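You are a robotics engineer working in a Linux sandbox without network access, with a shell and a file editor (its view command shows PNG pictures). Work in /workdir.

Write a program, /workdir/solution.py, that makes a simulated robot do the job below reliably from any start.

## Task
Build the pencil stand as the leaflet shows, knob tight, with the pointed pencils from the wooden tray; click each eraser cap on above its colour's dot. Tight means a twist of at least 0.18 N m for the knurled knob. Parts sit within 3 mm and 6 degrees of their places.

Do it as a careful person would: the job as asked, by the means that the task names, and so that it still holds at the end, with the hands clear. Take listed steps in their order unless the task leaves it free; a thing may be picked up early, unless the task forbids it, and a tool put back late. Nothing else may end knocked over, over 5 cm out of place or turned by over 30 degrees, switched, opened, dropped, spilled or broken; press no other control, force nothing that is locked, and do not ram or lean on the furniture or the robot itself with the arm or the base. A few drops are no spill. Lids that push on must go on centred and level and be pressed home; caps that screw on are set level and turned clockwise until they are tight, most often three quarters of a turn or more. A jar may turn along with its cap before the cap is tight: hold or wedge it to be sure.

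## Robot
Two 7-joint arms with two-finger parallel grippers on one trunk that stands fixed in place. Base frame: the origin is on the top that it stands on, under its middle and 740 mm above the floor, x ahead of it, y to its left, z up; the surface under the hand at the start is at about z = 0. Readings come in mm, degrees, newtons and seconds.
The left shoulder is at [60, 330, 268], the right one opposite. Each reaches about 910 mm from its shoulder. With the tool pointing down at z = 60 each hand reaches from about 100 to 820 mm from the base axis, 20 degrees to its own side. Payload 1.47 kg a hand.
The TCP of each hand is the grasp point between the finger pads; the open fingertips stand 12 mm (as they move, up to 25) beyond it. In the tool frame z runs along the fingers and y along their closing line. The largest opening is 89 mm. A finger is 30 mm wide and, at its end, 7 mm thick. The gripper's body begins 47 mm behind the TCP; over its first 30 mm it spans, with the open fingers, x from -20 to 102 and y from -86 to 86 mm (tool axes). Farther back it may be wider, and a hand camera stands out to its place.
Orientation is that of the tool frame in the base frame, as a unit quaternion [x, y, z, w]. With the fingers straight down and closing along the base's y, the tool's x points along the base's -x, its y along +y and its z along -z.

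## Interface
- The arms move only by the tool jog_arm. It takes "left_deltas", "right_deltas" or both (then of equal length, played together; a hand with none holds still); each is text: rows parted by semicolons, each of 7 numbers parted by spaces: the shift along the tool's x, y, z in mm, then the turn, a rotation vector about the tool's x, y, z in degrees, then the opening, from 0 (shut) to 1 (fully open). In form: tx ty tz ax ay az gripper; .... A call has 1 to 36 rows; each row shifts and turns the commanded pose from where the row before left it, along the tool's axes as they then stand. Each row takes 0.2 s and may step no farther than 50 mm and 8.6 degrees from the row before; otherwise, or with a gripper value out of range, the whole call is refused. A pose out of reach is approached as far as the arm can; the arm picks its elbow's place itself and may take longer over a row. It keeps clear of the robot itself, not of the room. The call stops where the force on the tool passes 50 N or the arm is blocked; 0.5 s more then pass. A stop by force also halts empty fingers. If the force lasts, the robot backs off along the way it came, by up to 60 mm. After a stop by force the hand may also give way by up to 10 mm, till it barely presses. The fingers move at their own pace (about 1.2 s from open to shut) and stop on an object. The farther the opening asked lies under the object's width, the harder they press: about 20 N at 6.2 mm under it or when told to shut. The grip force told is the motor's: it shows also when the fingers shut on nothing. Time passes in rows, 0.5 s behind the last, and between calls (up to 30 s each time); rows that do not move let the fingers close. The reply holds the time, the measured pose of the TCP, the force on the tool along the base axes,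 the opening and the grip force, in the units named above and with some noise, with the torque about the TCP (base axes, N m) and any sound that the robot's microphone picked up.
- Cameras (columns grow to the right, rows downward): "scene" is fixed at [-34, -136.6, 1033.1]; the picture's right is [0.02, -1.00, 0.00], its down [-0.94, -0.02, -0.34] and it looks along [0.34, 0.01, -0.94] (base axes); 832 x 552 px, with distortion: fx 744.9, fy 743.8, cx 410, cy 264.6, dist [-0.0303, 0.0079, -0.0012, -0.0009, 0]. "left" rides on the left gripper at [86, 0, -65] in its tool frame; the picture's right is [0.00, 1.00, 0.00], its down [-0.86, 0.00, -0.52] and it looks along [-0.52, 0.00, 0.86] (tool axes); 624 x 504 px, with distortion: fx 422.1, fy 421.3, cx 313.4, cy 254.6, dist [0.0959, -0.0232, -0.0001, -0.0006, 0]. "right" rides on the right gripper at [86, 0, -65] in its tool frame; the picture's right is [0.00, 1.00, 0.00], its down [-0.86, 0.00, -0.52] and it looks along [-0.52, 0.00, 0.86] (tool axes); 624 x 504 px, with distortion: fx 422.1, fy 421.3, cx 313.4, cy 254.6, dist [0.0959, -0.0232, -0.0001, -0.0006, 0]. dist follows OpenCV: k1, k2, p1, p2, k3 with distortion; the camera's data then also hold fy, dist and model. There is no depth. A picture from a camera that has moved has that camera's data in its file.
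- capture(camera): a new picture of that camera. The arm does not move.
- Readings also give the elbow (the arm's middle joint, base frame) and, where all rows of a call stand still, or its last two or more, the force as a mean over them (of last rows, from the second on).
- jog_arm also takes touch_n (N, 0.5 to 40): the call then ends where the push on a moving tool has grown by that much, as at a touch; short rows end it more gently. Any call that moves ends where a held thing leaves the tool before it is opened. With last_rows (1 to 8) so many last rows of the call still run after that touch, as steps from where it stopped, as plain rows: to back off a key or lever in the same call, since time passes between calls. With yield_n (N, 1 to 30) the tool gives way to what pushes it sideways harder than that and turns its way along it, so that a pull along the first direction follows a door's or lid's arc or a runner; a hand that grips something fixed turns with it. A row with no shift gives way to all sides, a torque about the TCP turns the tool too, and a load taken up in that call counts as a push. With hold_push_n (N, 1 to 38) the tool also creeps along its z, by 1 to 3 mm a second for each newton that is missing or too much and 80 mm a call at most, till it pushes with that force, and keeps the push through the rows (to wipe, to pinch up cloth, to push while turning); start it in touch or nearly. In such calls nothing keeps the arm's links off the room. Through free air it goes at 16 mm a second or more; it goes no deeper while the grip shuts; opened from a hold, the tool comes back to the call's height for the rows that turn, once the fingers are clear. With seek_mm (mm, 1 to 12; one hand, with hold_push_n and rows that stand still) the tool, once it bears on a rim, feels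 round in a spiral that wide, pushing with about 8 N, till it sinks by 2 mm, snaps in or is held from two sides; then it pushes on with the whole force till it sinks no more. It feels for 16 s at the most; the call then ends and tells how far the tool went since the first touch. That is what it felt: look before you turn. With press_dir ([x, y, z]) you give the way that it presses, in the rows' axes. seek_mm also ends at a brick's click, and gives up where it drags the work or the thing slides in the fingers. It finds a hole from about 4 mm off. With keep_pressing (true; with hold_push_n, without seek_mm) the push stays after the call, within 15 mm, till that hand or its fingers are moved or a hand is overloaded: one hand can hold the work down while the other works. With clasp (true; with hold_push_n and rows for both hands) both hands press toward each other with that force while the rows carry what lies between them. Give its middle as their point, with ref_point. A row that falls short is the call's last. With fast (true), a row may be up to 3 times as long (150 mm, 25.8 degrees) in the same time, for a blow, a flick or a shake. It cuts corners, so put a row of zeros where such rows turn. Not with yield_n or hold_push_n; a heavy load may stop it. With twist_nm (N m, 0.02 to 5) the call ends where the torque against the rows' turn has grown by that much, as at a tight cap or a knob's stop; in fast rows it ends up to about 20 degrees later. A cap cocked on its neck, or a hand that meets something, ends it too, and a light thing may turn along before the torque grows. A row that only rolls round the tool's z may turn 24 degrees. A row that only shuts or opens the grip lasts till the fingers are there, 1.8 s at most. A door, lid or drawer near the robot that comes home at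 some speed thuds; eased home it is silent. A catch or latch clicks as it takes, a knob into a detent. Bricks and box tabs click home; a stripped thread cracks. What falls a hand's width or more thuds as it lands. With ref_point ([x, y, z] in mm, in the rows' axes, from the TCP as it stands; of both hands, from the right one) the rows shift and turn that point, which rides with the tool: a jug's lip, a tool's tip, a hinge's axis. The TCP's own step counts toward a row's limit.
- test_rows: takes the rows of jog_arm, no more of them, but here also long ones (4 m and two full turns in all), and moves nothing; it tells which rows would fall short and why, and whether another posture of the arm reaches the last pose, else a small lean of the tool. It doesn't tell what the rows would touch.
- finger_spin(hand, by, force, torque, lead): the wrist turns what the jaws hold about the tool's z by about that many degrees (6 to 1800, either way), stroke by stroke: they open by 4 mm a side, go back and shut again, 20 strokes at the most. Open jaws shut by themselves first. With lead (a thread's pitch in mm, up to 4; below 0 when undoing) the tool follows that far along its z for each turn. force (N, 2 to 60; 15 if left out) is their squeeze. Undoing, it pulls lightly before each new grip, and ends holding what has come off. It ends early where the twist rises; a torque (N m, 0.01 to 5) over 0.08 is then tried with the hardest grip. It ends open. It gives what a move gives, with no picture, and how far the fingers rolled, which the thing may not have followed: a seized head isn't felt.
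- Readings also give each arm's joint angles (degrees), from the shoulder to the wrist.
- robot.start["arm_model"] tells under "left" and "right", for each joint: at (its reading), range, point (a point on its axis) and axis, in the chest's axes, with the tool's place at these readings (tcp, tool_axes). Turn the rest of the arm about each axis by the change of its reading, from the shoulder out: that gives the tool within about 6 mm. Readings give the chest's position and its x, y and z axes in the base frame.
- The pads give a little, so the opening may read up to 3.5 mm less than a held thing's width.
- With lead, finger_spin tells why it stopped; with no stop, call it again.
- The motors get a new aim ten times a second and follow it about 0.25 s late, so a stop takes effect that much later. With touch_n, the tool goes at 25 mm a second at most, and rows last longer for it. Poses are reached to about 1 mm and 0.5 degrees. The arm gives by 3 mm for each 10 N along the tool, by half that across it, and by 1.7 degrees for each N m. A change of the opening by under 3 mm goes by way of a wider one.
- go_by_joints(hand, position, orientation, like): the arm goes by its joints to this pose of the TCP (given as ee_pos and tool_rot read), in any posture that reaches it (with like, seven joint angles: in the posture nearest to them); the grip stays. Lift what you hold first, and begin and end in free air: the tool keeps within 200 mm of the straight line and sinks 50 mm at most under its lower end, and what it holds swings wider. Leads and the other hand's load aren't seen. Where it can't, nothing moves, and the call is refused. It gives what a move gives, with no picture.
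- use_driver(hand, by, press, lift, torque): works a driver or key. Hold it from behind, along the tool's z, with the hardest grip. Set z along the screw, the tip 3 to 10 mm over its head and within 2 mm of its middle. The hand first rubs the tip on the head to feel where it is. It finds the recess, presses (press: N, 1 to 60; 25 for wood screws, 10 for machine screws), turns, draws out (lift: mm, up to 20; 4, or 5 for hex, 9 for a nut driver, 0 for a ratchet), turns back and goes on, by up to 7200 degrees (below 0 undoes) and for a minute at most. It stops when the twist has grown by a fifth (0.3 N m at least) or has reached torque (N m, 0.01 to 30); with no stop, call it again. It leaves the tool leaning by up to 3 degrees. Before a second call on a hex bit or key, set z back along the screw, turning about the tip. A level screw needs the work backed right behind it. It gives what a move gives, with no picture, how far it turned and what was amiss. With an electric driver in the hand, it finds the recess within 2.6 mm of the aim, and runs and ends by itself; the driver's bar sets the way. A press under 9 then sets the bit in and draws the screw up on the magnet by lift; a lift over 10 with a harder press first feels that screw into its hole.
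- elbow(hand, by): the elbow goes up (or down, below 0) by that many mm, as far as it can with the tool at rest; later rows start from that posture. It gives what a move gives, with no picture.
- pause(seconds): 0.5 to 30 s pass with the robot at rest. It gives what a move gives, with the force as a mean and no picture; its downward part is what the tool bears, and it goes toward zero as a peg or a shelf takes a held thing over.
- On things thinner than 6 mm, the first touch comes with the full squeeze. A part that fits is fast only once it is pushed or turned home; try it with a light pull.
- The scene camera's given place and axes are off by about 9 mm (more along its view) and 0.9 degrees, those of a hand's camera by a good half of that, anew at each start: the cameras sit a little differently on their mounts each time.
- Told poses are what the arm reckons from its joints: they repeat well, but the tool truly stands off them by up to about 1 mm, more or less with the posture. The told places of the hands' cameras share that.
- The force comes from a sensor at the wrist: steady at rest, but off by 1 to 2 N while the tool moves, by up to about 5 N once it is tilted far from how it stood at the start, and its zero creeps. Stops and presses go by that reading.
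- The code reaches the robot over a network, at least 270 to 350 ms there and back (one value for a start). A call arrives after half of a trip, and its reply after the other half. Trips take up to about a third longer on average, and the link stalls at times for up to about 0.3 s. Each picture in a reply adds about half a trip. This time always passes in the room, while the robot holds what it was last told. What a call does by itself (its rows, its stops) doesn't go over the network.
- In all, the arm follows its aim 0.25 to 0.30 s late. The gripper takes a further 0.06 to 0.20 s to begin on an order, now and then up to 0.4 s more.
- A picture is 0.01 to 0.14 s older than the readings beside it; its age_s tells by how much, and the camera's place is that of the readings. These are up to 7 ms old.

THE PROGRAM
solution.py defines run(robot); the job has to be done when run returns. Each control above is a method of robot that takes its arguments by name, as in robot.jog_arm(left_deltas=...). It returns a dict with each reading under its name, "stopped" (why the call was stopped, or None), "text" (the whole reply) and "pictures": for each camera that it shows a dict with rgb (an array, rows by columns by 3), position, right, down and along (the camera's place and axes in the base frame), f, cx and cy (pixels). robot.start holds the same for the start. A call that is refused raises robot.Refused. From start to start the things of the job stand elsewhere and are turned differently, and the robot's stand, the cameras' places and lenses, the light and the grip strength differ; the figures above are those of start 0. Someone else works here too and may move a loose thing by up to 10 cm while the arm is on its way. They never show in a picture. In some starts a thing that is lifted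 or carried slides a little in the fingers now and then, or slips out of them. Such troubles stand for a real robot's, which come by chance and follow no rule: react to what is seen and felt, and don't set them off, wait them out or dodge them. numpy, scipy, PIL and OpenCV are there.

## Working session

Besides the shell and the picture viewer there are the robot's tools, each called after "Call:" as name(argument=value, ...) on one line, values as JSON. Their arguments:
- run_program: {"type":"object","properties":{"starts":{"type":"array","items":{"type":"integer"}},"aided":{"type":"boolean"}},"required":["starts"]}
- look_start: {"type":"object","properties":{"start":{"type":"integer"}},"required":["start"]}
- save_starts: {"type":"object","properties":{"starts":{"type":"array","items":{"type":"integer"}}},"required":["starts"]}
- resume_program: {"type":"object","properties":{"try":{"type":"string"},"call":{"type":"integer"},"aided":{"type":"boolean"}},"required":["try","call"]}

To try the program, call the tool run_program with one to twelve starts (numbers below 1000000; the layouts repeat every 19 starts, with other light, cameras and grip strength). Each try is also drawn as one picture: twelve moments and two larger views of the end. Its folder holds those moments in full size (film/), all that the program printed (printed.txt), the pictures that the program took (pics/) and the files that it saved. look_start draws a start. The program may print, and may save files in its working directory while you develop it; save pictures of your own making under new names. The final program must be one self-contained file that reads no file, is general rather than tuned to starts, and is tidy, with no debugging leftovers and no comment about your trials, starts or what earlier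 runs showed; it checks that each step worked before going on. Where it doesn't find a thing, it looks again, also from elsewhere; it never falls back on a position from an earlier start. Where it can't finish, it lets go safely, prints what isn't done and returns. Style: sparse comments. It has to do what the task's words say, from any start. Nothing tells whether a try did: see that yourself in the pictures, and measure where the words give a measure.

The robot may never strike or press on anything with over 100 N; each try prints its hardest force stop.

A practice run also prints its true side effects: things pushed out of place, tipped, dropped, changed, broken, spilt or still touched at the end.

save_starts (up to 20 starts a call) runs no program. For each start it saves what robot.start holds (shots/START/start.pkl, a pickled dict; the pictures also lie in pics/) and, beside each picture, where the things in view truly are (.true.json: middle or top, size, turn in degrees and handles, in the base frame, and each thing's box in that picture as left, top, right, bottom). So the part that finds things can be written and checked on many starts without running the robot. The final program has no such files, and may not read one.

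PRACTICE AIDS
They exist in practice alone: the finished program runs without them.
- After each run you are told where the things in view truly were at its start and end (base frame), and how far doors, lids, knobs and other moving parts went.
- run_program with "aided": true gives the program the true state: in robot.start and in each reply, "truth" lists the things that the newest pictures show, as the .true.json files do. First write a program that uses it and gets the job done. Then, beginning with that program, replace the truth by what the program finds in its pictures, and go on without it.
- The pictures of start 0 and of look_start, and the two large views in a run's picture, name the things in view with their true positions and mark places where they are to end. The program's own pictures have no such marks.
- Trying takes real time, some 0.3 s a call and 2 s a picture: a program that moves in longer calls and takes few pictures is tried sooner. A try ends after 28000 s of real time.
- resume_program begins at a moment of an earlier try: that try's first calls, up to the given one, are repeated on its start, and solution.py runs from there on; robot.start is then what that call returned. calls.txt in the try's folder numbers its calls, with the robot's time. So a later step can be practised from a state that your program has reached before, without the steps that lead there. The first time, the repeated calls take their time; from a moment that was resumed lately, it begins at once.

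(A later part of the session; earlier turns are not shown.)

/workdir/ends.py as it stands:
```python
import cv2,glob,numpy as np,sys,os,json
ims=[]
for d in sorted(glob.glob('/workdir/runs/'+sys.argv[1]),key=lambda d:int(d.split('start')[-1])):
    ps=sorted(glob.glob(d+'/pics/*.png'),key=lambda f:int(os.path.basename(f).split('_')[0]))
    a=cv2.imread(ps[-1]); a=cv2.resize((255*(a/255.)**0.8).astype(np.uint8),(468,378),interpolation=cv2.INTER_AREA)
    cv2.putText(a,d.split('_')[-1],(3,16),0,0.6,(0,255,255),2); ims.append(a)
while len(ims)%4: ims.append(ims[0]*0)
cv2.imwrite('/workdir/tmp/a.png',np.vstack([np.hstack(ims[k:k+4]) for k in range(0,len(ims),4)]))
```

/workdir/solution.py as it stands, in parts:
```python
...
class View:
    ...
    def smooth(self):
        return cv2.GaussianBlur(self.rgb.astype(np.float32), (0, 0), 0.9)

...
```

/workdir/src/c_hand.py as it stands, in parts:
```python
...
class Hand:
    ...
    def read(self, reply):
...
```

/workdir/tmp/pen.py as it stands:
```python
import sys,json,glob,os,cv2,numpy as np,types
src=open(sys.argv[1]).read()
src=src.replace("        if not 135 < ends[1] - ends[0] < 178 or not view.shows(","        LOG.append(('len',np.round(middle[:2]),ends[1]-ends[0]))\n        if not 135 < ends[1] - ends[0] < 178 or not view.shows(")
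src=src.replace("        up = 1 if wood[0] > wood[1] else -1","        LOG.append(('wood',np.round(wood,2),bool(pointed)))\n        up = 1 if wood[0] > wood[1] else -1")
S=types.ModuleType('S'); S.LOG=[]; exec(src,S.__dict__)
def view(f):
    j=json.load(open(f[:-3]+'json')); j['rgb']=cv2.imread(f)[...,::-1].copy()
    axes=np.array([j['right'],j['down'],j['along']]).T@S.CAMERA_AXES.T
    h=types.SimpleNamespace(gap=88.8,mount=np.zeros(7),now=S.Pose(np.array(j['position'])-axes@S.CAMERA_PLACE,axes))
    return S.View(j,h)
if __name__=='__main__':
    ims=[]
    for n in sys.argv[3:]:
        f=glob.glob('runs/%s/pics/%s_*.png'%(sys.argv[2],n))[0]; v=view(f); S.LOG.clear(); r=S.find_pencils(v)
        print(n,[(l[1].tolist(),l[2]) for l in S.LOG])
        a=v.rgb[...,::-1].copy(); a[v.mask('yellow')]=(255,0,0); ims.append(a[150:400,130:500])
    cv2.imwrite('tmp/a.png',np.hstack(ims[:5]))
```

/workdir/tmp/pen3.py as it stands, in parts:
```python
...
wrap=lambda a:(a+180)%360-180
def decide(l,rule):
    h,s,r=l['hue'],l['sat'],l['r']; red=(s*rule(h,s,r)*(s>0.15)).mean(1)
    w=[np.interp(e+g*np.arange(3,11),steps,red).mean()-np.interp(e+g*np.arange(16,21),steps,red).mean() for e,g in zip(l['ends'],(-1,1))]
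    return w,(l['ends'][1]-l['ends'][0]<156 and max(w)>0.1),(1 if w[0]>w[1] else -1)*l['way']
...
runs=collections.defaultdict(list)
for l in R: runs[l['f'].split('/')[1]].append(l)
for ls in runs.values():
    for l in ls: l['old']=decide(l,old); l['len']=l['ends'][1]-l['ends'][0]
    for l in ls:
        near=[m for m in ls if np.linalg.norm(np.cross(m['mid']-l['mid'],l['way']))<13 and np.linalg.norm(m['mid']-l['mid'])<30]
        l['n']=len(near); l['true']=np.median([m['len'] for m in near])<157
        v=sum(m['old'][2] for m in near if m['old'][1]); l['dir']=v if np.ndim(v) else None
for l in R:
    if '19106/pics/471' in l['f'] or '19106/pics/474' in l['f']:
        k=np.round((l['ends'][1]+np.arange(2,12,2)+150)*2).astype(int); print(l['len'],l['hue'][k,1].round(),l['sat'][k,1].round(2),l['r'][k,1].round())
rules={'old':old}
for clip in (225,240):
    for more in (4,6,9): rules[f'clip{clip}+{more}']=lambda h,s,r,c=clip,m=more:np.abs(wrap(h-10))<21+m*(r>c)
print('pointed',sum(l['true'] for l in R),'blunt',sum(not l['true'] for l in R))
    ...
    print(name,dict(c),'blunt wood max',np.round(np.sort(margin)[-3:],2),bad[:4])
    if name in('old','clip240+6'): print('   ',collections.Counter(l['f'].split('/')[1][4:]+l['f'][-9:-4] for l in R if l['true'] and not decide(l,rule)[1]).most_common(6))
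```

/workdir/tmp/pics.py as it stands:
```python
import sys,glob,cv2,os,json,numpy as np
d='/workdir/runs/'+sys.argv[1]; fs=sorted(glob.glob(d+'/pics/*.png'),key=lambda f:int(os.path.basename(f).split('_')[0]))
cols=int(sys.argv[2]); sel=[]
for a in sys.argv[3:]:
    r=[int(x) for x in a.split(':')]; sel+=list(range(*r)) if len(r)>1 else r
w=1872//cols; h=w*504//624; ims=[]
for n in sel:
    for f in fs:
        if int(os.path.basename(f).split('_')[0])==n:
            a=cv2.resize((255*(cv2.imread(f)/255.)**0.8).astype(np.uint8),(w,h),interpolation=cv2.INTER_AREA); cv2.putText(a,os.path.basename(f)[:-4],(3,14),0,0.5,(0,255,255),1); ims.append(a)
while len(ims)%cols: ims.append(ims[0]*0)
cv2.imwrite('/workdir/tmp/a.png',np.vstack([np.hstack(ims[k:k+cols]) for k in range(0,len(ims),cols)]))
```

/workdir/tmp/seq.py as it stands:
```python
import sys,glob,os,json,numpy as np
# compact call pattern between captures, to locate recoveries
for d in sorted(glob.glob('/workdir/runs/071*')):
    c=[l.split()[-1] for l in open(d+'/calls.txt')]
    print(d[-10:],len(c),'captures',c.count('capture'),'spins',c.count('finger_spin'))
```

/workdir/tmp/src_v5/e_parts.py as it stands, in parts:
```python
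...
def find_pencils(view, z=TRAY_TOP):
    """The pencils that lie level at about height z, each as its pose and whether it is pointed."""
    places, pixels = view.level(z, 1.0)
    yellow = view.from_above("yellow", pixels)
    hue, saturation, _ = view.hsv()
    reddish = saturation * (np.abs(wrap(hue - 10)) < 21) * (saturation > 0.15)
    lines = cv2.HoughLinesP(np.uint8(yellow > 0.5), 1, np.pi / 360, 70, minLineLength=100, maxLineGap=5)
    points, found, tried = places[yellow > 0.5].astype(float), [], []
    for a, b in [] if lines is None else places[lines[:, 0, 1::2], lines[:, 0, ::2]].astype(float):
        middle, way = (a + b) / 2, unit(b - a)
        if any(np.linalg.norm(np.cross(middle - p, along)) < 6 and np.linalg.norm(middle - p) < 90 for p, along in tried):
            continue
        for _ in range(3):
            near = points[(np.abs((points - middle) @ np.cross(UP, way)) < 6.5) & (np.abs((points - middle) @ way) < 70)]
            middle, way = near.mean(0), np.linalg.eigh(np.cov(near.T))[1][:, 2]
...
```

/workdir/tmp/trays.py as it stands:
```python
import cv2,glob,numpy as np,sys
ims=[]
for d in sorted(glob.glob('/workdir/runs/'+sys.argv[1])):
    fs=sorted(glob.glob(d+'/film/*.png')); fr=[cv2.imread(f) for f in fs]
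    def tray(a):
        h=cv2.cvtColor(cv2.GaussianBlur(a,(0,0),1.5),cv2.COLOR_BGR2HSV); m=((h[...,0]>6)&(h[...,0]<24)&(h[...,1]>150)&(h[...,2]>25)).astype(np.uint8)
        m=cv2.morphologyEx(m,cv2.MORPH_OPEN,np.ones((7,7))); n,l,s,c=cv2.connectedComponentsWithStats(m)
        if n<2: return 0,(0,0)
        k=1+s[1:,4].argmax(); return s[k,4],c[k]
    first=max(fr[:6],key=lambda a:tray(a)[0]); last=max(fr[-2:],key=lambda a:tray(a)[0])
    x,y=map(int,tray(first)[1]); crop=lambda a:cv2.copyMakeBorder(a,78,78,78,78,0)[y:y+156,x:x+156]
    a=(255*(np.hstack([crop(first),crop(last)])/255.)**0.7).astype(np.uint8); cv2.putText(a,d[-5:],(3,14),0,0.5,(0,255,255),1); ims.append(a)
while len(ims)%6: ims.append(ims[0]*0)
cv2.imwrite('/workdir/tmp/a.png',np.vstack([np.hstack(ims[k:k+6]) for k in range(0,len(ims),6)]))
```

```bash
cd /workdir && python3 - <<'E'
s=open('tmp/pen3.py').read()
s=s.replace("""for clip in (225,240):
    for more in (4,6,9): rules[f'clip{clip}+{more}']=lambda h,s,r,c=clip,m=more:np.abs(wrap(h-10))<21+m*(r>c)""",
"""for more in (11,13,15): rules[f'+{more}']=lambda h,s,r,m=more:np.abs(wrap(h-10))<21+m*((r>245)&(s<0.5))""")
s=s.replace("if name in('old','clip240+6')","if name in('+13',)").replace("if '19106/pics/471' in l['f'] or","if 0 and")
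s=s.replace("if 0 and '19106/pics/474' in l['f']","if 0")
s+="""
for l in R:
    w,p,d=l['old']
    if p and (not l['true'] or (l['dir'] is not None and d@l['dir']<0)): print(l['f'][5:],'len',l['len'],np.round(w,2),'far',round(l['far']),'n',l['n'],np.round(l['mid']))
new=rules['+13']
ch=[(l['true'],decide(l,new)[1]) for l in R if decide(l,new)[1]!=l['old'][1]]; print('changed',collections.Counter(ch))
print('eraser end max',np.round(sorted(min(decide(l,new)[0]) for l in R if l['true'] and l['far']<330)[-4:],2),np.round(sorted(min(l['old'][0]) for l in R if l['true'] and l['far']<330)[-4:],2))
print('blunt>0.1',sum(max(decide(l,new)[0])>.1 for l in R if not l['true']),sum(max(l['old'][0])>.1 for l in R if not l['true']))
print('near misses',collections.Counter((l['f'].split('/')[1][9:],l['len']>=156) for l in R if l['true'] and l['far']<330 and not decide(l,new)[1]))
"""
open('tmp/pen4.py','w').write(s)
E
OMP_NUM_THREADS=1 python3 tmp/pen4.py | cut -c1-900
```

```text
pointed 1826 blunt 757
old {'hit': 1717, 'miss': 109, 'reversed': 2, 'false': 2} blunt wood max [0.52 0.7  0.94] ['061_start19066/pics/537_left.png', '061_start19066/pics/539_left.png', '061_start19070/pics/356_left.png', '071_start90210/pics/011_left.png']
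+11 {'hit': 1734, 'miss': 92, 'reversed': 2, 'false': 2} blunt wood max [0.52 0.7  0.94] ['061_start19066/pics/537_left.png', '061_start19066/pics/539_left.png', '061_start19070/pics/356_left.png', '071_start90210/pics/011_left.png']
+13 {'hit': 1734, 'miss': 92, 'reversed': 2, 'false': 2} blunt wood max [0.52 0.7  0.94] ['061_start19066/pics/537_left.png', '061_start19066/pics/539_left.png', '061_start19070/pics/356_left.png', '071_start90210/pics/011_left.png']
    [('start19102right', 8), ('start19081right', 7), ('start19096right', 6), ('start19083right', 5), ('start19106right', 5), ('start19097_left', 4)]
+15 {'hit': 1735, 'miss': 91, 'reversed': 2, 'false': 2} blunt wood max [0.52 0.7  0.94] ['061_start19066/pics/537_left.png', '061_start19066/pics/539_left.png', '061_start19070/pics/356_left.png', '071_start90210/pics/011_left.png']
061_start19066/pics/537_left.png len 137.5 [ 0.3  -0.01] far 366 n 5 [214.  72.  35.]
061_start19066/pics/539_left.png len 137.0 [0.3  0.01] far 366 n 5 [214.  72.  35.]
061_start19070/pics/356_left.png len 149.0 [0.12 0.  ] far 229 n 6 [ 189. -159.   35.]
071_start90210/pics/011_left.png len 146.0 [-0.13  0.46] far 511 n 3 [ 333. -358.   35.]
changed Counter({(np.True_, np.True_): 17})
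eraser end max [0.06 0.06 0.11 0.19] [0.06 0.06 0.11 0.19]
blunt>0.1 8 8
near misses Counter({('19081', np.True_): 6, ('19097', np.False_): 4, ('523417', np.False_): 3, ('19075', np.False_): 2, ('19075', np.True_): 2, ('19081', np.False_): 2, ('19102', np.True_): 2, ('19094', np.False_): 2, ('19106', np.False_): 2, ('19061', np.False_): 1, ('19063', np.True_): 1, ('19072', np.False_): 1, ('19074', np.False_): 1, ('19079', np.False_): 1, ('19079', np.True_): 1, ('19083', np.True_): 1, ('19076', np.False_): 1, ('19078', np.False_): 1, ('19098', np.False_): 1, ('57013', np.True_): 1, ('19096', np.False_): 1, ('19100', np.False_): 1, ('19117', np.False_): 1, ('19121', np.False_): 1, ('314159', np.False_): 1, ('654321', np.False_): 1, ('777001', np.True_): 1, ('90210', np.False_): 1})
```

```bash
cd /workdir && python3 - <<'E'
p='src/e_parts.py'
s=open(p).read()
old="""    reddish = saturation * (np.abs(wrap(hue - 10)) < 21) * (saturation > 0.15)
"""
new="""    # Bare wood looks yellower where it is overexposed.
    span = 21 + 13 * ((view.smooth()[..., 0] > 245) & (saturation < 0.5))
    reddish = saturation * (np.abs(wrap(hue - 10)) < span) * (saturation > 0.15)
"""
assert old in s
open(p,'w').write(s.replace(old,new))
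E
./final.sh && cp solution.py final_v6.py && cp -r src tmp/src_v6 && diff final_v5.py final_v6.py; OMP_NUM_THREADS=1 python3 tmp/pen.py final_v6.py 071_start19106 471 474 486 489 522 | grep -o "^[0-9]*\|(\[[-0-9., ]*\], True)" | tr '\n' ' '
```

```text
1928 solution.py
25c7ba10995dd7d95220c0046a7fa988  solution.py
889c889,891
<     reddish = saturation * (np.abs(wrap(hue - 10)) < 21) * (saturation > 0.15)
---
>     # Bare wood looks yellower where it is overexposed.
>     span = 21 + 13 * ((view.smooth()[..., 0] > 245) & (saturation < 0.5))
>     reddish = saturation * (np.abs(wrap(hue - 10)) < span) * (saturation > 0.15)
471 ([-0.2, 0.28], True) 474 ([-0.15, 0.26], True) 486 ([-0.19, 0.31], True) 489 ([-0.21, 0.36], True) 522 ([-0.25, 0.34], True) 
```

Call:
run_program(starts=[271828,161803,424242,600613,808017,135790,246810,987654,555001,333777,702020,48151])

```text
start 271828: the program ran to its end; ended at 1231 s after 606 calls; force stops 0; side effects: none; picture: runs/072_start271828/film.png
truly, at the start (base frame, mm): socket disc middle [330.0, 459.0, 14.0], turned -97.0 degrees; brass spacer middle [388.0, 575.0, 13.0], turned -91.0 degrees; guide disc middle [282.0, 607.0, 13.0], turned -87.0 degrees; top collar middle [444.0, 368.0, 10.0], turned 40.0 degrees; pointed pencil middle [202.0, 142.0, 35.0], turned -176.0 degrees; pointed pencil middle [206.0, 111.0, 35.0], turned 4.0 degrees; pointed pencil middle [210.0, 47.0, 35.0], turned -176.0 degrees; pointed pencil middle [211.0, 15.0, 35.0], turned -176.0 degrees; pointed pencil middle [217.0, -49.0, 34.0], turned 4.0 degrees; pointed pencil middle [215.0, -81.0, 35.0], turned -176.0 degrees; knurled knob middle [466.0, 742.0, 13.0], turned -110.0 degrees; small sign middle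 [588.0, 611.0, 20.0], turned 24.0 degrees; eraser cap middle [164.0, 503.0, 13.0], turned -49.0 degrees; eraser cap middle [428.0, 500.0, 13.0], turned -99.0 degrees; eraser cap middle [388.0, 631.0, 13.0], turned 19.0 degrees; eraser cap middle [534.0, 486.0, 13.0], turned -159.0 degrees
truly, at the end (base frame, mm): socket disc middle [320.0, 305.0, 28.0], turned -90.0 degrees; guide disc middle [320.0, 305.0, 81.0], turned -150.0 degrees; top collar middle [321.0, 305.0, 104.0], turned 9.0 degrees; pointed pencil middle [284.0, 326.0, 113.0], turned 88.0 degrees; pointed pencil middle [360.0, 327.0, 113.0], turned 105.0 degrees; pointed pencil middle [322.0, 349.0, 113.0], turned 105.0 degrees; pointed pencil middle [359.0, 281.0, 113.0], turned 164.0 degrees; pointed pencil middle [322.0, 261.0, 113.0], turned 119.0 degrees; pointed pencil middle [282.0, 284.0, 113.0], turned 165.0 degrees; knurled knob middle [320.0, 305.0, 126.0], turned -173.0 degrees; small sign middle [320.0, 305.0, 150.0], turned -90.0 degrees; eraser cap middle [325.0, 261.0, 210.0], turned -89.0 degrees; eraser cap middle [360.0, 278.0, 210.0], turned -89.0 degrees; eraser cap middle [361.0, 326.0, 210.0], turned -65.0 degrees; eraser cap middle [324.0, 349.0, 210.0], turned 90.0 degrees; eraser cap middle [286.0, 325.0, 210.0], turned 90.0 degrees
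The pencil stand is built.

start 161803: the program ran to its end; ended at 1240 s after 622 calls; force stops 0; side effects: none; picture: runs/072_start161803/film.png
truly, at the start (base frame, mm): socket disc middle [290.0, 159.0, 14.0], turned -3.0 degrees; brass spacer middle [535.0, 395.0, 13.0], turned 163.0 degrees; guide disc middle [281.0, 317.0, 13.0], turned -90.0 degrees; top collar middle [406.0, 208.0, 10.0], turned 20.0 degrees; pointed pencil middle [354.0, -188.0, 35.0], turned 171.0 degrees; pointed pencil middle [351.0, -220.0, 35.0], turned -9.0 degrees; pointed pencil middle [340.0, -283.0, 35.0], turned 171.0 degrees; pointed pencil middle [334.0, -314.0, 35.0], turned 171.0 degrees; pointed pencil middle [326.0, -378.0, 34.0], turned -9.0 degrees; pointed pencil middle [317.0, -409.0, 35.0], turned 171.0 degrees; knurled knob middle [413.0, 144.0, 13.0], turned -99.0 degrees; small sign middle [375.0, 364.0, 20.0], turned -2.0 degrees; eraser cap middle [178.0, 289.0, 13.0], turned 116.0 degrees; eraser cap middle [444.0, 332.0, 13.0], turned -69.0 degrees; eraser cap middle [436.0, 17.0, 13.0], turned 171.0 degrees; eraser cap middle [561.0, 313.0, 13.0], turned 144.0 degrees
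truly, at the end (base frame, mm): socket disc middle [320.0, 5.0, 28.0], turned 30.0 degrees; guide disc middle [320.0, 5.0, 81.0], turned -90.0 degrees; top collar middle [320.0, 5.0, 104.0], turned 6.0 degrees; pointed pencil middle [321.0, -38.0, 113.0], turned 120.0 degrees; pointed pencil middle [357.0, -16.0, 113.0], turned 162.0 degrees; pointed pencil middle [281.0, 26.0, 113.0], turned 105.0 degrees; pointed pencil middle [321.0, 49.0, 113.0], turned 0.0 degrees; pointed pencil middle [359.0, 27.0, 113.0], turned -179.0 degrees; pointed pencil middle [282.0, -16.0, 113.0], turned 14.0 degrees; knurled knob middle [320.0, 5.0, 126.0], turned -105.0 degrees; small sign middle [320.0, 5.0, 150.0], turned -90.0 degrees; eraser cap middle [321.0, -38.0, 210.0], turned 89.0 degrees; eraser cap middle [355.0, -16.0, 210.0], turned -93.0 degrees; eraser cap middle [361.0, 26.0, 210.0], turned 90.0 degrees; eraser cap middle [322.0, 49.0, 210.0], turned 92.0 degrees; eraser cap middle [280.0, 25.0, 210.0], turned -95.0 degrees
The pencil stand is built.

start 424242: the program ran to its end; ended at 1358 s after 647 calls; force stops 0; side effects: none; picture: runs/072_start424242/film.png
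truly, at the start (base frame, mm): socket disc middle [290.0, 61.0, 14.0], turned -89.0 degrees; brass spacer middle [482.0, -96.0, 13.0], turned 153.0 degrees; guide disc middle [110.0, 144.0, 13.0], turned -82.0 degrees; top collar middle [564.0, 222.0, 10.0], turned 84.0 degrees; pointed pencil middle [266.0, -294.0, 35.0], turned -161.0 degrees; pointed pencil middle [279.0, -324.0, 35.0], turned 19.0 degrees; pointed pencil middle [299.0, -384.0, 35.0], turned -161.0 degrees; pointed pencil middle [308.0, -415.0, 35.0], turned -161.0 degrees; pointed pencil middle [331.0, -475.0, 34.0], turned 19.0 degrees; pointed pencil middle [338.0, -506.0, 35.0], turned -161.0 degrees; knurled knob middle [355.0, 170.0, 13.0], turned 102.0 degrees; small sign middle [560.0, 328.0, 20.0], turned 102.0 degrees; eraser cap middle [429.0, -158.0, 13.0], turned 116.0 degrees; eraser cap middle [546.0, 146.0, 13.0], turned -75.0 degrees; eraser cap middle [360.0, -221.0, 13.0], turned 170.0 degrees; eraser cap middle [386.0, 17.0, 13.0], turned -15.0 degrees
truly, at the end (base frame, mm): socket disc middle [320.0, -95.0, 28.0], turned -90.0 degrees; brass spacer middle [319.0, -95.0, 55.0], turned 153.0 degrees; guide disc middle [320.0, -95.0, 81.0], turned -30.0 degrees; top collar middle [320.0, -95.0, 104.0], turned 39.0 degrees; pointed pencil middle [280.0, -117.0, 113.0], turned -29.0 degrees; pointed pencil middle [282.0, -72.0, 113.0], turned -60.0 degrees; pointed pencil middle [319.0, -138.0, 113.0], turned 120.0 degrees; pointed pencil middle [320.0, -52.0, 113.0], turned -75.0 degrees; pointed pencil middle [357.0, -116.0, 113.0], turned 150.0 degrees; pointed pencil middle [359.0, -72.0, 113.0], turned -135.0 degrees; knurled knob middle [320.0, -95.0, 126.0],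 turned 46.0 degrees; small sign middle [320.0, -95.0, 150.0], turned 90.0 degrees; eraser cap middle [356.0, -114.0, 210.0], turned 91.0 degrees; eraser cap middle [320.0, -53.0, 210.0], turned 91.0 degrees; eraser cap middle [282.0, -70.0, 210.0], turned -91.0 degrees; eraser cap middle [277.0, -118.0, 210.0], turned -99.0 degrees
The pencil stand is built.

start 600613: the program ran to its end; ended at 1261 s after 623 calls; force stops 0; side effects: none; picture: runs/072_start600613/film.png
truly, at the start (base frame, mm): socket disc middle [288.0, 55.0, 14.0], turned -90.0 degrees; brass spacer middle [175.0, 2.0, 13.0], turned 110.0 degrees; guide disc middle [116.0, 179.0, 13.0], turned 75.0 degrees; top collar middle [474.0, -93.0, 10.0], turned -86.0 degrees; pointed pencil middle [334.0, -254.0, 35.0], turned 176.0 degrees; pointed pencil middle [334.0, -286.0, 35.0], turned -4.0 degrees; pointed pencil middle [329.0, -350.0, 35.0], turned 176.0 degrees; pointed pencil middle [325.0, -382.0, 35.0], turned 176.0 degrees; pointed pencil middle [323.0, -446.0, 34.0], turned -4.0 degrees; pointed pencil middle [316.0, -477.0, 35.0], turned 176.0 degrees; knurled knob middle [569.0, 232.0, 13.0], turned -69.0 degrees; small sign middle [319.0, 308.0, 20.0], turned -177.0 degrees; eraser cap middle [433.0, -54.0, 13.0], turned -128.0 degrees; eraser cap middle [411.0, 194.0, 13.0], turned 162.0 degrees; eraser cap middle [176.0, -101.0, 13.0], turned -120.0 degrees; eraser cap middle [117.0, 83.0, 13.0], turned -180.0 degrees
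truly, at the end (base frame, mm): socket disc middle [320.0, -95.0, 28.0], turned -90.0 degrees; guide disc middle [320.0, -95.0, 81.0], turned 150.0 degrees; top collar middle [320.0, -95.0, 104.0], turned -56.0 degrees; pointed pencil middle [284.0, -116.0, 113.0], turned -30.0 degrees; pointed pencil middle [321.0, -138.0, 113.0], turned 105.0 degrees; pointed pencil middle [283.0, -73.0, 113.0], turned -60.0 degrees; pointed pencil middle [360.0, -118.0, 113.0], turned 149.0 degrees; pointed pencil middle [360.0, -73.0, 113.0], turned 166.0 degrees; pointed pencil middle [321.0, -51.0, 113.0], turned -75.0 degrees; knurled knob middle [320.0, -95.0, 126.0], turned -136.0 degrees; small sign middle [320.0, -95.0, 150.0], turned -90.0 degrees; eraser cap middle [323.0, -138.0, 210.0], turned -89.0 degrees; eraser cap middle [362.0, -118.0, 210.0], turned 91.0 degrees; eraser cap middle [361.0, -74.0, 210.0], turned -89.0 degrees; eraser cap middle [322.0, -52.0, 210.0], turned -90.0 degrees; eraser cap middle [284.0, -73.0, 210.0], turned 92.0 degrees
The pencil stand is built.

start 808017: the program ran to its end; ended at 1425 s after 702 calls; force stops 0; side effects: none; picture: runs/072_start808017/film.png
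truly, at the start (base frame, mm): socket disc middle [288.0, 55.0, 14.0], turned -90.0 degrees; top collar middle [474.0, -93.0, 10.0], turned -86.0 degrees; pointed pencil middle [334.0, -254.0, 35.0], turned 176.0 degrees; pointed pencil middle [334.0, -286.0, 35.0], turned -4.0 degrees; pointed pencil middle [329.0, -350.0, 35.0], turned 176.0 degrees; pointed pencil middle [325.0, -382.0, 35.0], turned 176.0 degrees; pointed pencil middle [323.0, -446.0, 34.0], turned -4.0 degrees; pointed pencil middle [316.0, -477.0, 35.0], turned 176.0 degrees; knurled knob middle [569.0, 232.0, 13.0], turned -69.0 degrees; small sign middle [319.0, 308.0, 20.0], turned -177.0 degrees; eraser cap middle [433.0, -54.0, 13.0], turned -128.0 degrees; eraser cap middle [411.0, 194.0, 13.0], turned 162.0 degrees; eraser cap middle [117.0, 83.0, 13.0], turned -180.0 degrees; eraser cap middle [290.0, 155.0, 13.0], turned -177.0 degrees; eraser cap middle [357.0, 187.0, 13.0], turned 48.0 degrees; blunt pencil middle [320.0, -414.0, 35.0], turned -4.0 degrees
truly, at the end (base frame, mm): socket disc middle [320.0, -95.0, 28.0], turned -90.0 degrees; guide disc middle [320.0, -95.0, 81.0], turned 90.0 degrees; top collar middle [320.0, -96.0, 104.0], turned -100.0 degrees; pointed pencil middle [359.0, -118.0, 113.0], turned 149.0 degrees; pointed pencil middle [359.0, -73.0, 113.0], turned -77.0 degrees; pointed pencil middle [321.0, -50.0, 113.0], turned -76.0 degrees; pointed pencil middle [282.0, -71.0, 113.0], turned -60.0 degrees; pointed pencil middle [319.0, -138.0, 113.0], turned 120.0 degrees; pointed pencil middle [282.0, -116.0, 113.0], turned -31.0 degrees; knurled knob middle [320.0, -95.0, 126.0], turned -135.0 degrees; small sign middle [320.0, -95.0, 150.0], turned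 -90.0 degrees; eraser cap middle [319.0, -136.0, 210.0], turned -89.0 degrees; eraser cap middle [361.0, -118.0, 210.0], turned 91.0 degrees; eraser cap middle [359.0, -72.0, 210.0], turned -89.0 degrees; eraser cap middle [322.0, -49.0, 210.0], turned -90.0 degrees; eraser cap middle [283.0, -70.0, 210.0], turned 91.0 degrees
The pencil stand is built.

start 135790: the program ran to its end; ended at 1280 s after 626 calls; force stops 0; side effects: none; picture: runs/072_start135790/film.png
truly, at the start (base frame, mm): socket disc middle [307.0, -42.0, 14.0], turned -90.0 degrees; brass spacer middle [414.0, -54.0, 13.0], turned 155.0 degrees; top collar middle [659.0, 58.0, 10.0], turned 155.0 degrees; pointed pencil middle [282.0, -362.0, 35.0], turned -171.0 degrees; pointed pencil middle [289.0, -394.0, 35.0], turned 9.0 degrees; pointed pencil middle [299.0, -457.0, 35.0], turned -171.0 degrees; pointed pencil middle [303.0, -489.0, 35.0], turned -171.0 degrees; pointed pencil middle [315.0, -551.0, 34.0], turned 9.0 degrees; pointed pencil middle [316.0, -584.0, 35.0], turned -171.0 degrees; knurled knob middle [461.0, 203.0, 13.0], turned -84.0 degrees; small sign middle [339.0, 128.0, 20.0], turned 71.0 degrees; eraser cap middle [551.0, 29.0, 13.0], turned 17.0 degrees; eraser cap middle [399.0, 79.0, 13.0], turned 35.0 degrees; eraser cap middle [513.0, -298.0, 13.0], turned 45.0 degrees; eraser cap middle [161.0, -179.0, 13.0], turned -145.0 degrees; eraser cap middle [543.0, 174.0, 13.0], turned -87.0 degrees
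truly, at the end (base frame, mm): socket disc middle [320.0, -195.0, 28.0], turned -90.0 degrees; guide disc middle [320.0, -195.0, 81.0], turned -90.0 degrees; top collar middle [320.0, -195.0, 104.0], turned 50.0 degrees; pointed pencil middle [358.0, -218.0, 113.0], turned 120.0 degrees; pointed pencil middle [322.0, -150.0, 113.0], turned -75.0 degrees; pointed pencil middle [359.0, -172.0, 113.0], turned 135.0 degrees; pointed pencil middle [319.0, -238.0, 113.0], turned 122.0 degrees; pointed pencil middle [282.0, -174.0, 113.0], turned -60.0 degrees; pointed pencil middle [283.0, -216.0, 113.0], turned -150.0 degrees; knurled knob middle [320.0, -195.0, 126.0], turned -144.0 degrees; small sign middle [320.0, -195.0, 150.0], turned 90.0 degrees; eraser cap middle [317.0, -237.0, 210.0], turned -89.0 degrees; eraser cap middle [357.0, -219.0, 210.0], turned -92.0 degrees; eraser cap middle [360.0, -170.0, 210.0], turned 92.0 degrees; eraser cap middle [324.0, -150.0, 210.0], turned 91.0 degrees; eraser cap middle [281.0, -176.0, 210.0], turned -88.0 degrees
The pencil stand is built.

start 246810: the program ran to its end; ended at 1320 s after 633 calls; force stops 0; side effects: none; picture: runs/072_start246810/film.png
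truly, at the start (base frame, mm): socket disc middle [285.0, 70.0, 14.0], turned -90.0 degrees; brass spacer middle [513.0, 287.0, 13.0], turned 114.0 degrees; guide disc middle [285.0, 210.0, 13.0], turned -90.0 degrees; top collar middle [482.0, -28.0, 10.0], turned -11.0 degrees; pointed pencil middle [325.0, -241.0, 35.0], turned 168.0 degrees; pointed pencil middle [320.0, -272.0, 35.0], turned -12.0 degrees; pointed pencil middle [306.0, -335.0, 35.0], turned 168.0 degrees; pointed pencil middle [298.0, -366.0, 35.0], turned 168.0 degrees; pointed pencil middle [286.0, -429.0, 34.0], turned -12.0 degrees; pointed pencil middle [275.0, -459.0, 35.0], turned 168.0 degrees; knurled knob middle [394.0, 180.0, 13.0], turned 48.0 degrees; small sign middle [119.0, 205.0, 20.0], turned -41.0 degrees; eraser cap middle [528.0, 176.0, 13.0], turned 4.0 degrees; eraser cap middle [479.0, 80.0, 23.0], turned 52.0 degrees; eraser cap middle [388.0, 272.0, 13.0], turned 38.0 degrees; eraser cap middle [365.0, 24.0, 13.0], turned 30.0 degrees
truly, at the end (base frame, mm): socket disc middle [320.0, -95.0, 28.0], turned -90.0 degrees; guide disc middle [320.0, -95.0, 81.0], turned -90.0 degrees; top collar middle [320.0, -95.0, 104.0], turned -26.0 degrees; pointed pencil middle [320.0, -140.0, 113.0], turned 120.0 degrees; pointed pencil middle [281.0, -74.0, 113.0], turned -59.0 degrees; pointed pencil middle [281.0, -117.0, 113.0], turned -30.0 degrees; pointed pencil middle [357.0, -116.0, 113.0], turned 150.0 degrees; pointed pencil middle [321.0, -50.0, 113.0], turned -76.0 degrees; pointed pencil middle [360.0, -73.0, 113.0], turned 165.0 degrees; knurled knob middle [320.0, -95.0, 126.0], turned 7.0 degrees; small sign middle [320.0, -95.0, 150.0], turned -90.0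 degrees; eraser cap middle [320.0, -140.0, 210.0], turned -89.0 degrees; eraser cap middle [356.0, -115.0, 210.0], turned 90.0 degrees; eraser cap middle [362.0, -73.0, 210.0], turned -91.0 degrees; eraser cap middle [323.0, -49.0, 210.0], turned 90.0 degrees; eraser cap middle [280.0, -76.0, 210.0], turned 91.0 degrees
The pencil stand is built.

start 987654: the program ran to its end; ended at 1279 s after 632 calls; force stops 0; side effects: none; picture: runs/072_start987654/film.png
truly, at the start (base frame, mm): socket disc middle [285.0, 270.0, 14.0], turned -90.0 degrees; brass spacer middle [93.0, 171.0, 13.0], turned 45.0 degrees; guide disc middle [190.0, 441.0, 13.0], turned -30.0 degrees; top collar middle [468.0, 502.0, 10.0], turned 107.0 degrees; pointed pencil middle [355.0, -53.0, 35.0], turned 159.0 degrees; pointed pencil middle [345.0, -83.0, 35.0], turned -21.0 degrees; pointed pencil middle [322.0, -143.0, 35.0], turned 159.0 degrees; pointed pencil middle [309.0, -172.0, 35.0], turned 159.0 degrees; pointed pencil middle [288.0, -233.0, 34.0], turned -21.0 degrees; pointed pencil middle [273.0, -261.0, 35.0], turned 159.0 degrees; knurled knob middle [380.0, 440.0, 13.0], turned -80.0 degrees; small sign middle [642.0, 427.0, 20.0], turned 100.0 degrees; eraser cap middle [457.0, 136.0, 13.0], turned 28.0 degrees; eraser cap middle [485.0, 173.0, 13.0], turned -60.0 degrees; eraser cap middle [212.0, 157.0, 13.0], turned -164.0 degrees; eraser cap middle [433.0, 241.0, 13.0], turned -95.0 degrees
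truly, at the end (base frame, mm): socket disc middle [320.0, 105.0, 28.0], turned -30.0 degrees; brass spacer middle [320.0, 104.0, 55.0], turned 133.0 degrees; guide disc middle [320.0, 105.0, 81.0], turned -90.0 degrees; top collar middle [321.0, 105.0, 104.0], turned 31.0 degrees; pointed pencil middle [319.0, 62.0, 113.0], turned 73.0 degrees; pointed pencil middle [281.0, 127.0, 113.0], turned 90.0 degrees; pointed pencil middle [282.0, 82.0, 113.0], turned 74.0 degrees; pointed pencil middle [358.0, 84.0, 113.0], turned 105.0 degrees; pointed pencil middle [358.0, 128.0, 113.0], turned 104.0 degrees; pointed pencil middle [319.0, 148.0, 113.0], turned -120.0 degrees; knurled knob middle [320.0, 105.0, 126.0], turned -157.0 degrees; small sign middle [320.0, 105.0, 150.0], turned 90.0 degrees; eraser cap middle [318.0, 64.0, 210.0], turned 91.0 degrees; eraser cap middle [357.0, 86.0, 210.0], turned 90.0 degrees; eraser cap middle [357.0, 129.0, 210.0], turned 90.0 degrees; eraser cap middle [318.0, 147.0, 210.0], turned -88.0 degrees
The pencil stand is built.

start 555001: the program ran to its end; ended at 1353 s after 660 calls; force stops 0; side effects: none; picture: runs/072_start555001/film.png
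truly, at the start (base frame, mm): socket disc middle [217.0, 369.0, 14.0], turned -9.0 degrees; brass spacer middle [466.0, 614.0, 13.0], turned 3.0 degrees; guide disc middle [62.0, 539.0, 13.0], turned -82.0 degrees; top collar middle [595.0, 447.0, 10.0], turned 132.0 degrees; pointed pencil middle [335.0, 46.0, 35.0], turned 170.0 degrees; pointed pencil middle [331.0, 14.0, 35.0], turned -10.0 degrees; pointed pencil middle [319.0, -49.0, 35.0], turned 170.0 degrees; pointed pencil middle [312.0, -80.0, 35.0], turned 170.0 degrees; pointed pencil middle [303.0, -143.0, 34.0], turned -10.0 degrees; pointed pencil middle [293.0, -174.0, 35.0], turned 170.0 degrees; knurled knob middle [551.0, 533.0, 13.0], turned 98.0 degrees; small sign middle [408.0, 172.0, 20.0], turned 170.0 degrees; eraser cap middle [490.0, 414.0, 13.0], turned 79.0 degrees; eraser cap middle [466.0, 547.0, 13.0], turned -173.0 degrees; eraser cap middle [307.0, 452.0, 13.0], turned 56.0 degrees; eraser cap middle [143.0, 215.0, 13.0], turned 131.0 degrees
truly, at the end (base frame, mm): socket disc middle [270.0, 205.0, 28.0], turned -90.0 degrees; guide disc middle [270.0, 205.0, 81.0], turned 150.0 degrees; top collar middle [270.0, 205.0, 104.0], turned 42.0 degrees; pointed pencil middle [231.0, 229.0, 113.0], turned 104.0 degrees; pointed pencil middle [306.0, 184.0, 113.0], turned 150.0 degrees; pointed pencil middle [307.0, 228.0, 113.0], turned 150.0 degrees; pointed pencil middle [269.0, 250.0, 113.0], turned 150.0 degrees; pointed pencil middle [230.0, 185.0, 113.0], turned 118.0 degrees; pointed pencil middle [271.0, 160.0, 113.0], turned 134.0 degrees; knurled knob middle [270.0, 205.0, 126.0], turned 29.0 degrees; small sign middle [270.0, 205.0, 150.0], turned -90.0 degrees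; eraser cap middle [271.0, 159.0, 210.0], turned -84.0 degrees; eraser cap middle [304.0, 185.0, 210.0], turned 92.0 degrees; eraser cap middle [305.0, 229.0, 210.0], turned 92.0 degrees; eraser cap middle [269.0, 251.0, 210.0], turned -89.0 degrees; eraser cap middle [230.0, 232.0, 210.0], turned -89.0 degrees
The pencil stand is built.

start 333777: the program ran to its end; ended at 1327 s after 654 calls; force stops 0; side effects: none; picture: runs/072_start333777/film.png
truly, at the start (base frame, mm): socket disc middle [288.0, 55.0, 14.0], turned -90.0 degrees; brass spacer middle [175.0, 2.0, 13.0], turned 110.0 degrees; guide disc middle [116.0, 179.0, 13.0], turned 75.0 degrees; top collar middle [474.0, -93.0, 10.0], turned -86.0 degrees; pointed pencil middle [334.0, -254.0, 35.0], turned 176.0 degrees; pointed pencil middle [334.0, -286.0, 35.0], turned -4.0 degrees; pointed pencil middle [329.0, -350.0, 35.0], turned 176.0 degrees; pointed pencil middle [325.0, -382.0, 35.0], turned 176.0 degrees; pointed pencil middle [323.0, -446.0, 34.0], turned -4.0 degrees; pointed pencil middle [316.0, -477.0, 35.0], turned 176.0 degrees; knurled knob middle [569.0, 232.0, 13.0], turned -69.0 degrees; small sign middle [319.0, 308.0, 20.0], turned -177.0 degrees; eraser cap middle [433.0, -54.0, 13.0], turned -128.0 degrees; eraser cap middle [411.0, 194.0, 13.0], turned 162.0 degrees; eraser cap middle [176.0, -101.0, 13.0], turned -120.0 degrees; eraser cap middle [117.0, 83.0, 13.0], turned -180.0 degrees
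truly, at the end (base frame, mm): socket disc middle [320.0, -95.0, 28.0], turned -90.0 degrees; guide disc middle [320.0, -95.0, 81.0], turned 90.0 degrees; top collar middle [320.0, -95.0, 104.0], turned -100.0 degrees; pointed pencil middle [283.0, -116.0, 113.0], turned -31.0 degrees; pointed pencil middle [360.0, -74.0, 113.0], turned -73.0 degrees; pointed pencil middle [321.0, -52.0, 113.0], turned -75.0 degrees; pointed pencil middle [358.0, -116.0, 113.0], turned 151.0 degrees; pointed pencil middle [283.0, -72.0, 113.0], turned -60.0 degrees; pointed pencil middle [320.0, -138.0, 113.0], turned 120.0 degrees; knurled knob middle [320.0, -95.0, 126.0], turned -134.0 degrees; small sign middle [320.0, -95.0, 150.0], turned -90.0 degrees; eraser cap middle [321.0, -137.0, 210.0], turned -88.0 degrees; eraser cap middle [357.0, -115.0, 210.0], turned 91.0 degrees; eraser cap middle [361.0, -74.0, 210.0], turned -89.0 degrees; eraser cap middle [321.0, -54.0, 210.0], turned -88.0 degrees; eraser cap middle [284.0, -71.0, 210.0], turned 91.0 degrees
The pencil stand is built.

start 702020: the program ran to its end; ended at 1374 s after 643 calls; force stops 0; side effects: none; picture: runs/072_start702020/film.png
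truly, at the start (base frame, mm): socket disc middle [295.0, 56.0, 14.0], turned -88.0 degrees; brass spacer middle [180.0, -89.0, 13.0], turned 112.0 degrees; guide disc middle [292.0, 259.0, 13.0], turned -96.0 degrees; top collar middle [628.0, 189.0, 10.0], turned -173.0 degrees; pointed pencil middle [272.0, -250.0, 35.0], turned 171.0 degrees; pointed pencil middle [270.0, -282.0, 35.0], turned -9.0 degrees; pointed pencil middle [260.0, -345.0, 35.0], turned 171.0 degrees; pointed pencil middle [254.0, -376.0, 35.0], turned 171.0 degrees; pointed pencil middle [246.0, -440.0, 34.0], turned -9.0 degrees; pointed pencil middle [238.0, -471.0, 35.0], turned 171.0 degrees; knurled knob middle [486.0, -133.0, 13.0], turned -154.0 degrees; eraser cap middle [546.0, 181.0, 13.0], turned 109.0 degrees; eraser cap middle [413.0, 139.0, 13.0], turned -155.0 degrees; eraser cap middle [528.0, 287.0, 13.0], turned -127.0 degrees; eraser cap middle [436.0, -10.0, 13.0], turned 24.0 degrees; eraser cap middle [173.0, -3.0, 13.0], turned -33.0 degrees
truly, at the end (base frame, mm): socket disc middle [320.0, -95.0, 28.0], turned -90.0 degrees; brass spacer middle [320.0, -96.0, 55.0], turned 126.0 degrees; guide disc middle [320.0, -95.0, 81.0], turned -150.0 degrees; top collar middle [320.0, -95.0, 104.0], turned 38.0 degrees; pointed pencil middle [283.0, -116.0, 113.0], turned -30.0 degrees; pointed pencil middle [283.0, -72.0, 113.0], turned -61.0 degrees; pointed pencil middle [322.0, -139.0, 113.0], turned 119.0 degrees; pointed pencil middle [360.0, -117.0, 113.0], turned 148.0 degrees; pointed pencil middle [360.0, -73.0, 113.0], turned 164.0 degrees; pointed pencil middle [320.0, -50.0, 113.0], turned -76.0 degrees; knurled knob middle [320.0, -95.0, 126.0], turned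 -176.0 degrees; small sign middle [320.0, -95.0, 150.0], turned 90.0 degrees; eraser cap middle [323.0, -139.0, 210.0], turned 90.0 degrees; eraser cap middle [362.0, -118.0, 210.0], turned 116.0 degrees; eraser cap middle [361.0, -74.0, 210.0], turned -90.0 degrees; eraser cap middle [319.0, -49.0, 210.0], turned 89.0 degrees
The pencil stand is built.

start 48151: the program ran to its end; ended at 1391 s after 657 calls; force stops 0; side effects: none; picture: runs/072_start48151/film.png
truly, at the start (base frame, mm): socket disc middle [147.0, 143.0, 14.0], turned 82.0 degrees; brass spacer middle [265.0, 115.0, 13.0], turned -177.0 degrees; guide disc middle [182.0, 369.0, 13.0], turned 179.0 degrees; top collar middle [568.0, 385.0, 10.0], turned 119.0 degrees; pointed pencil middle [213.0, -168.0, 35.0], turned -150.0 degrees; pointed pencil middle [231.0, -195.0, 35.0], turned 30.0 degrees; pointed pencil middle [262.0, -251.0, 35.0], turned -150.0 degrees; pointed pencil middle [277.0, -279.0, 35.0], turned -150.0 degrees; pointed pencil middle [311.0, -333.0, 34.0], turned 30.0 degrees; pointed pencil middle [323.0, -363.0, 35.0], turned -150.0 degrees; knurled knob middle [421.0, 165.0, 13.0], turned -10.0 degrees; small sign middle [287.0, 315.0, 20.0], turned 146.0 degrees; eraser cap middle [461.0, -130.0, 13.0], turned -139.0 degrees; eraser cap middle [543.0, 262.0, 13.0], turned 47.0 degrees; eraser cap middle [517.0, -146.0, 13.0], turned 23.0 degrees; eraser cap middle [505.0, 3.0, 13.0], turned -134.0 degrees
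truly, at the end (base frame, mm): socket disc middle [320.0, 5.0, 28.0], turned 90.0 degrees; guide disc middle [320.0, 5.0, 81.0], turned 90.0 degrees; top collar middle [320.0, 5.0, 104.0], turned 74.0 degrees; pointed pencil middle [318.0, 49.0, 113.0], turned 0.0 degrees; pointed pencil middle [359.0, 27.0, 113.0], turned 179.0 degrees; pointed pencil middle [358.0, -15.0, 113.0], turned 164.0 degrees; pointed pencil middle [281.0, 28.0, 113.0], turned 119.0 degrees; pointed pencil middle [318.0, -38.0, 113.0], turned 119.0 degrees; pointed pencil middle [281.0, -17.0, 113.0], turned -150.0 degrees; knurled knob middle [320.0, 5.0, 126.0], turned -83.0 degrees; small sign middle [320.0, 5.0, 150.0], turned 90.0 degrees; eraser cap middle [317.0, -38.0, 210.0], turned -90.0 degrees; eraser cap middle [358.0, -14.0, 210.0], turned 88.0 degrees; eraser cap middle [361.0, 27.0, 210.0], turned 90.0 degrees; eraser cap middle [317.0, 49.0, 210.0], turned -90.0 degrees; eraser cap middle [280.0, 29.0, 210.0], turned 90.0 degrees
The pencil stand is built.
```

```bash
cd /workdir && md5sum solution.py final_v6.py; grep -nE "open\(|pickle|json|truth|note\(|import os" solution.py; sed -i 's#071\*#072*#' tmp/seq.py && python3 tmp/seq.py | awk '{printf "%s:%s/%s ", $1,$2,$4}'; export OMP_NUM_THREADS=1; python3 tmp/pics.py 072_start808017 18 85:900; cp tmp/a.png tmp/c.png; python3 tmp/trays.py '072*'; cp tmp/a.png tmp/b.png; python3 ends.py '072*'; python3 -c "
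import cv2,numpy as np
a=cv2.resize(cv2.imread('tmp/a.png'),(1404,850),interpolation=cv2.INTER_AREA); b=cv2.resize(cv2.imread('tmp/b.png'),(1404,234),interpolation=cv2.INTER_AREA); cv2.imwrite('tmp/a.png',np.vstack([a,b]))"
```

```text
25c7ba10995dd7d95220c0046a7fa988  solution.py
25c7ba10995dd7d95220c0046a7fa988  final_v6.py
tart135790:626/120 tart161803:622/119 tart246810:633/118 tart271828:606/117 tart333777:654/123 tart424242:647/118 start48151:657/120 tart555001:660/126 tart600613:623/116 tart702020:643/116 tart808017:702/129 tart987654:632/119 
```

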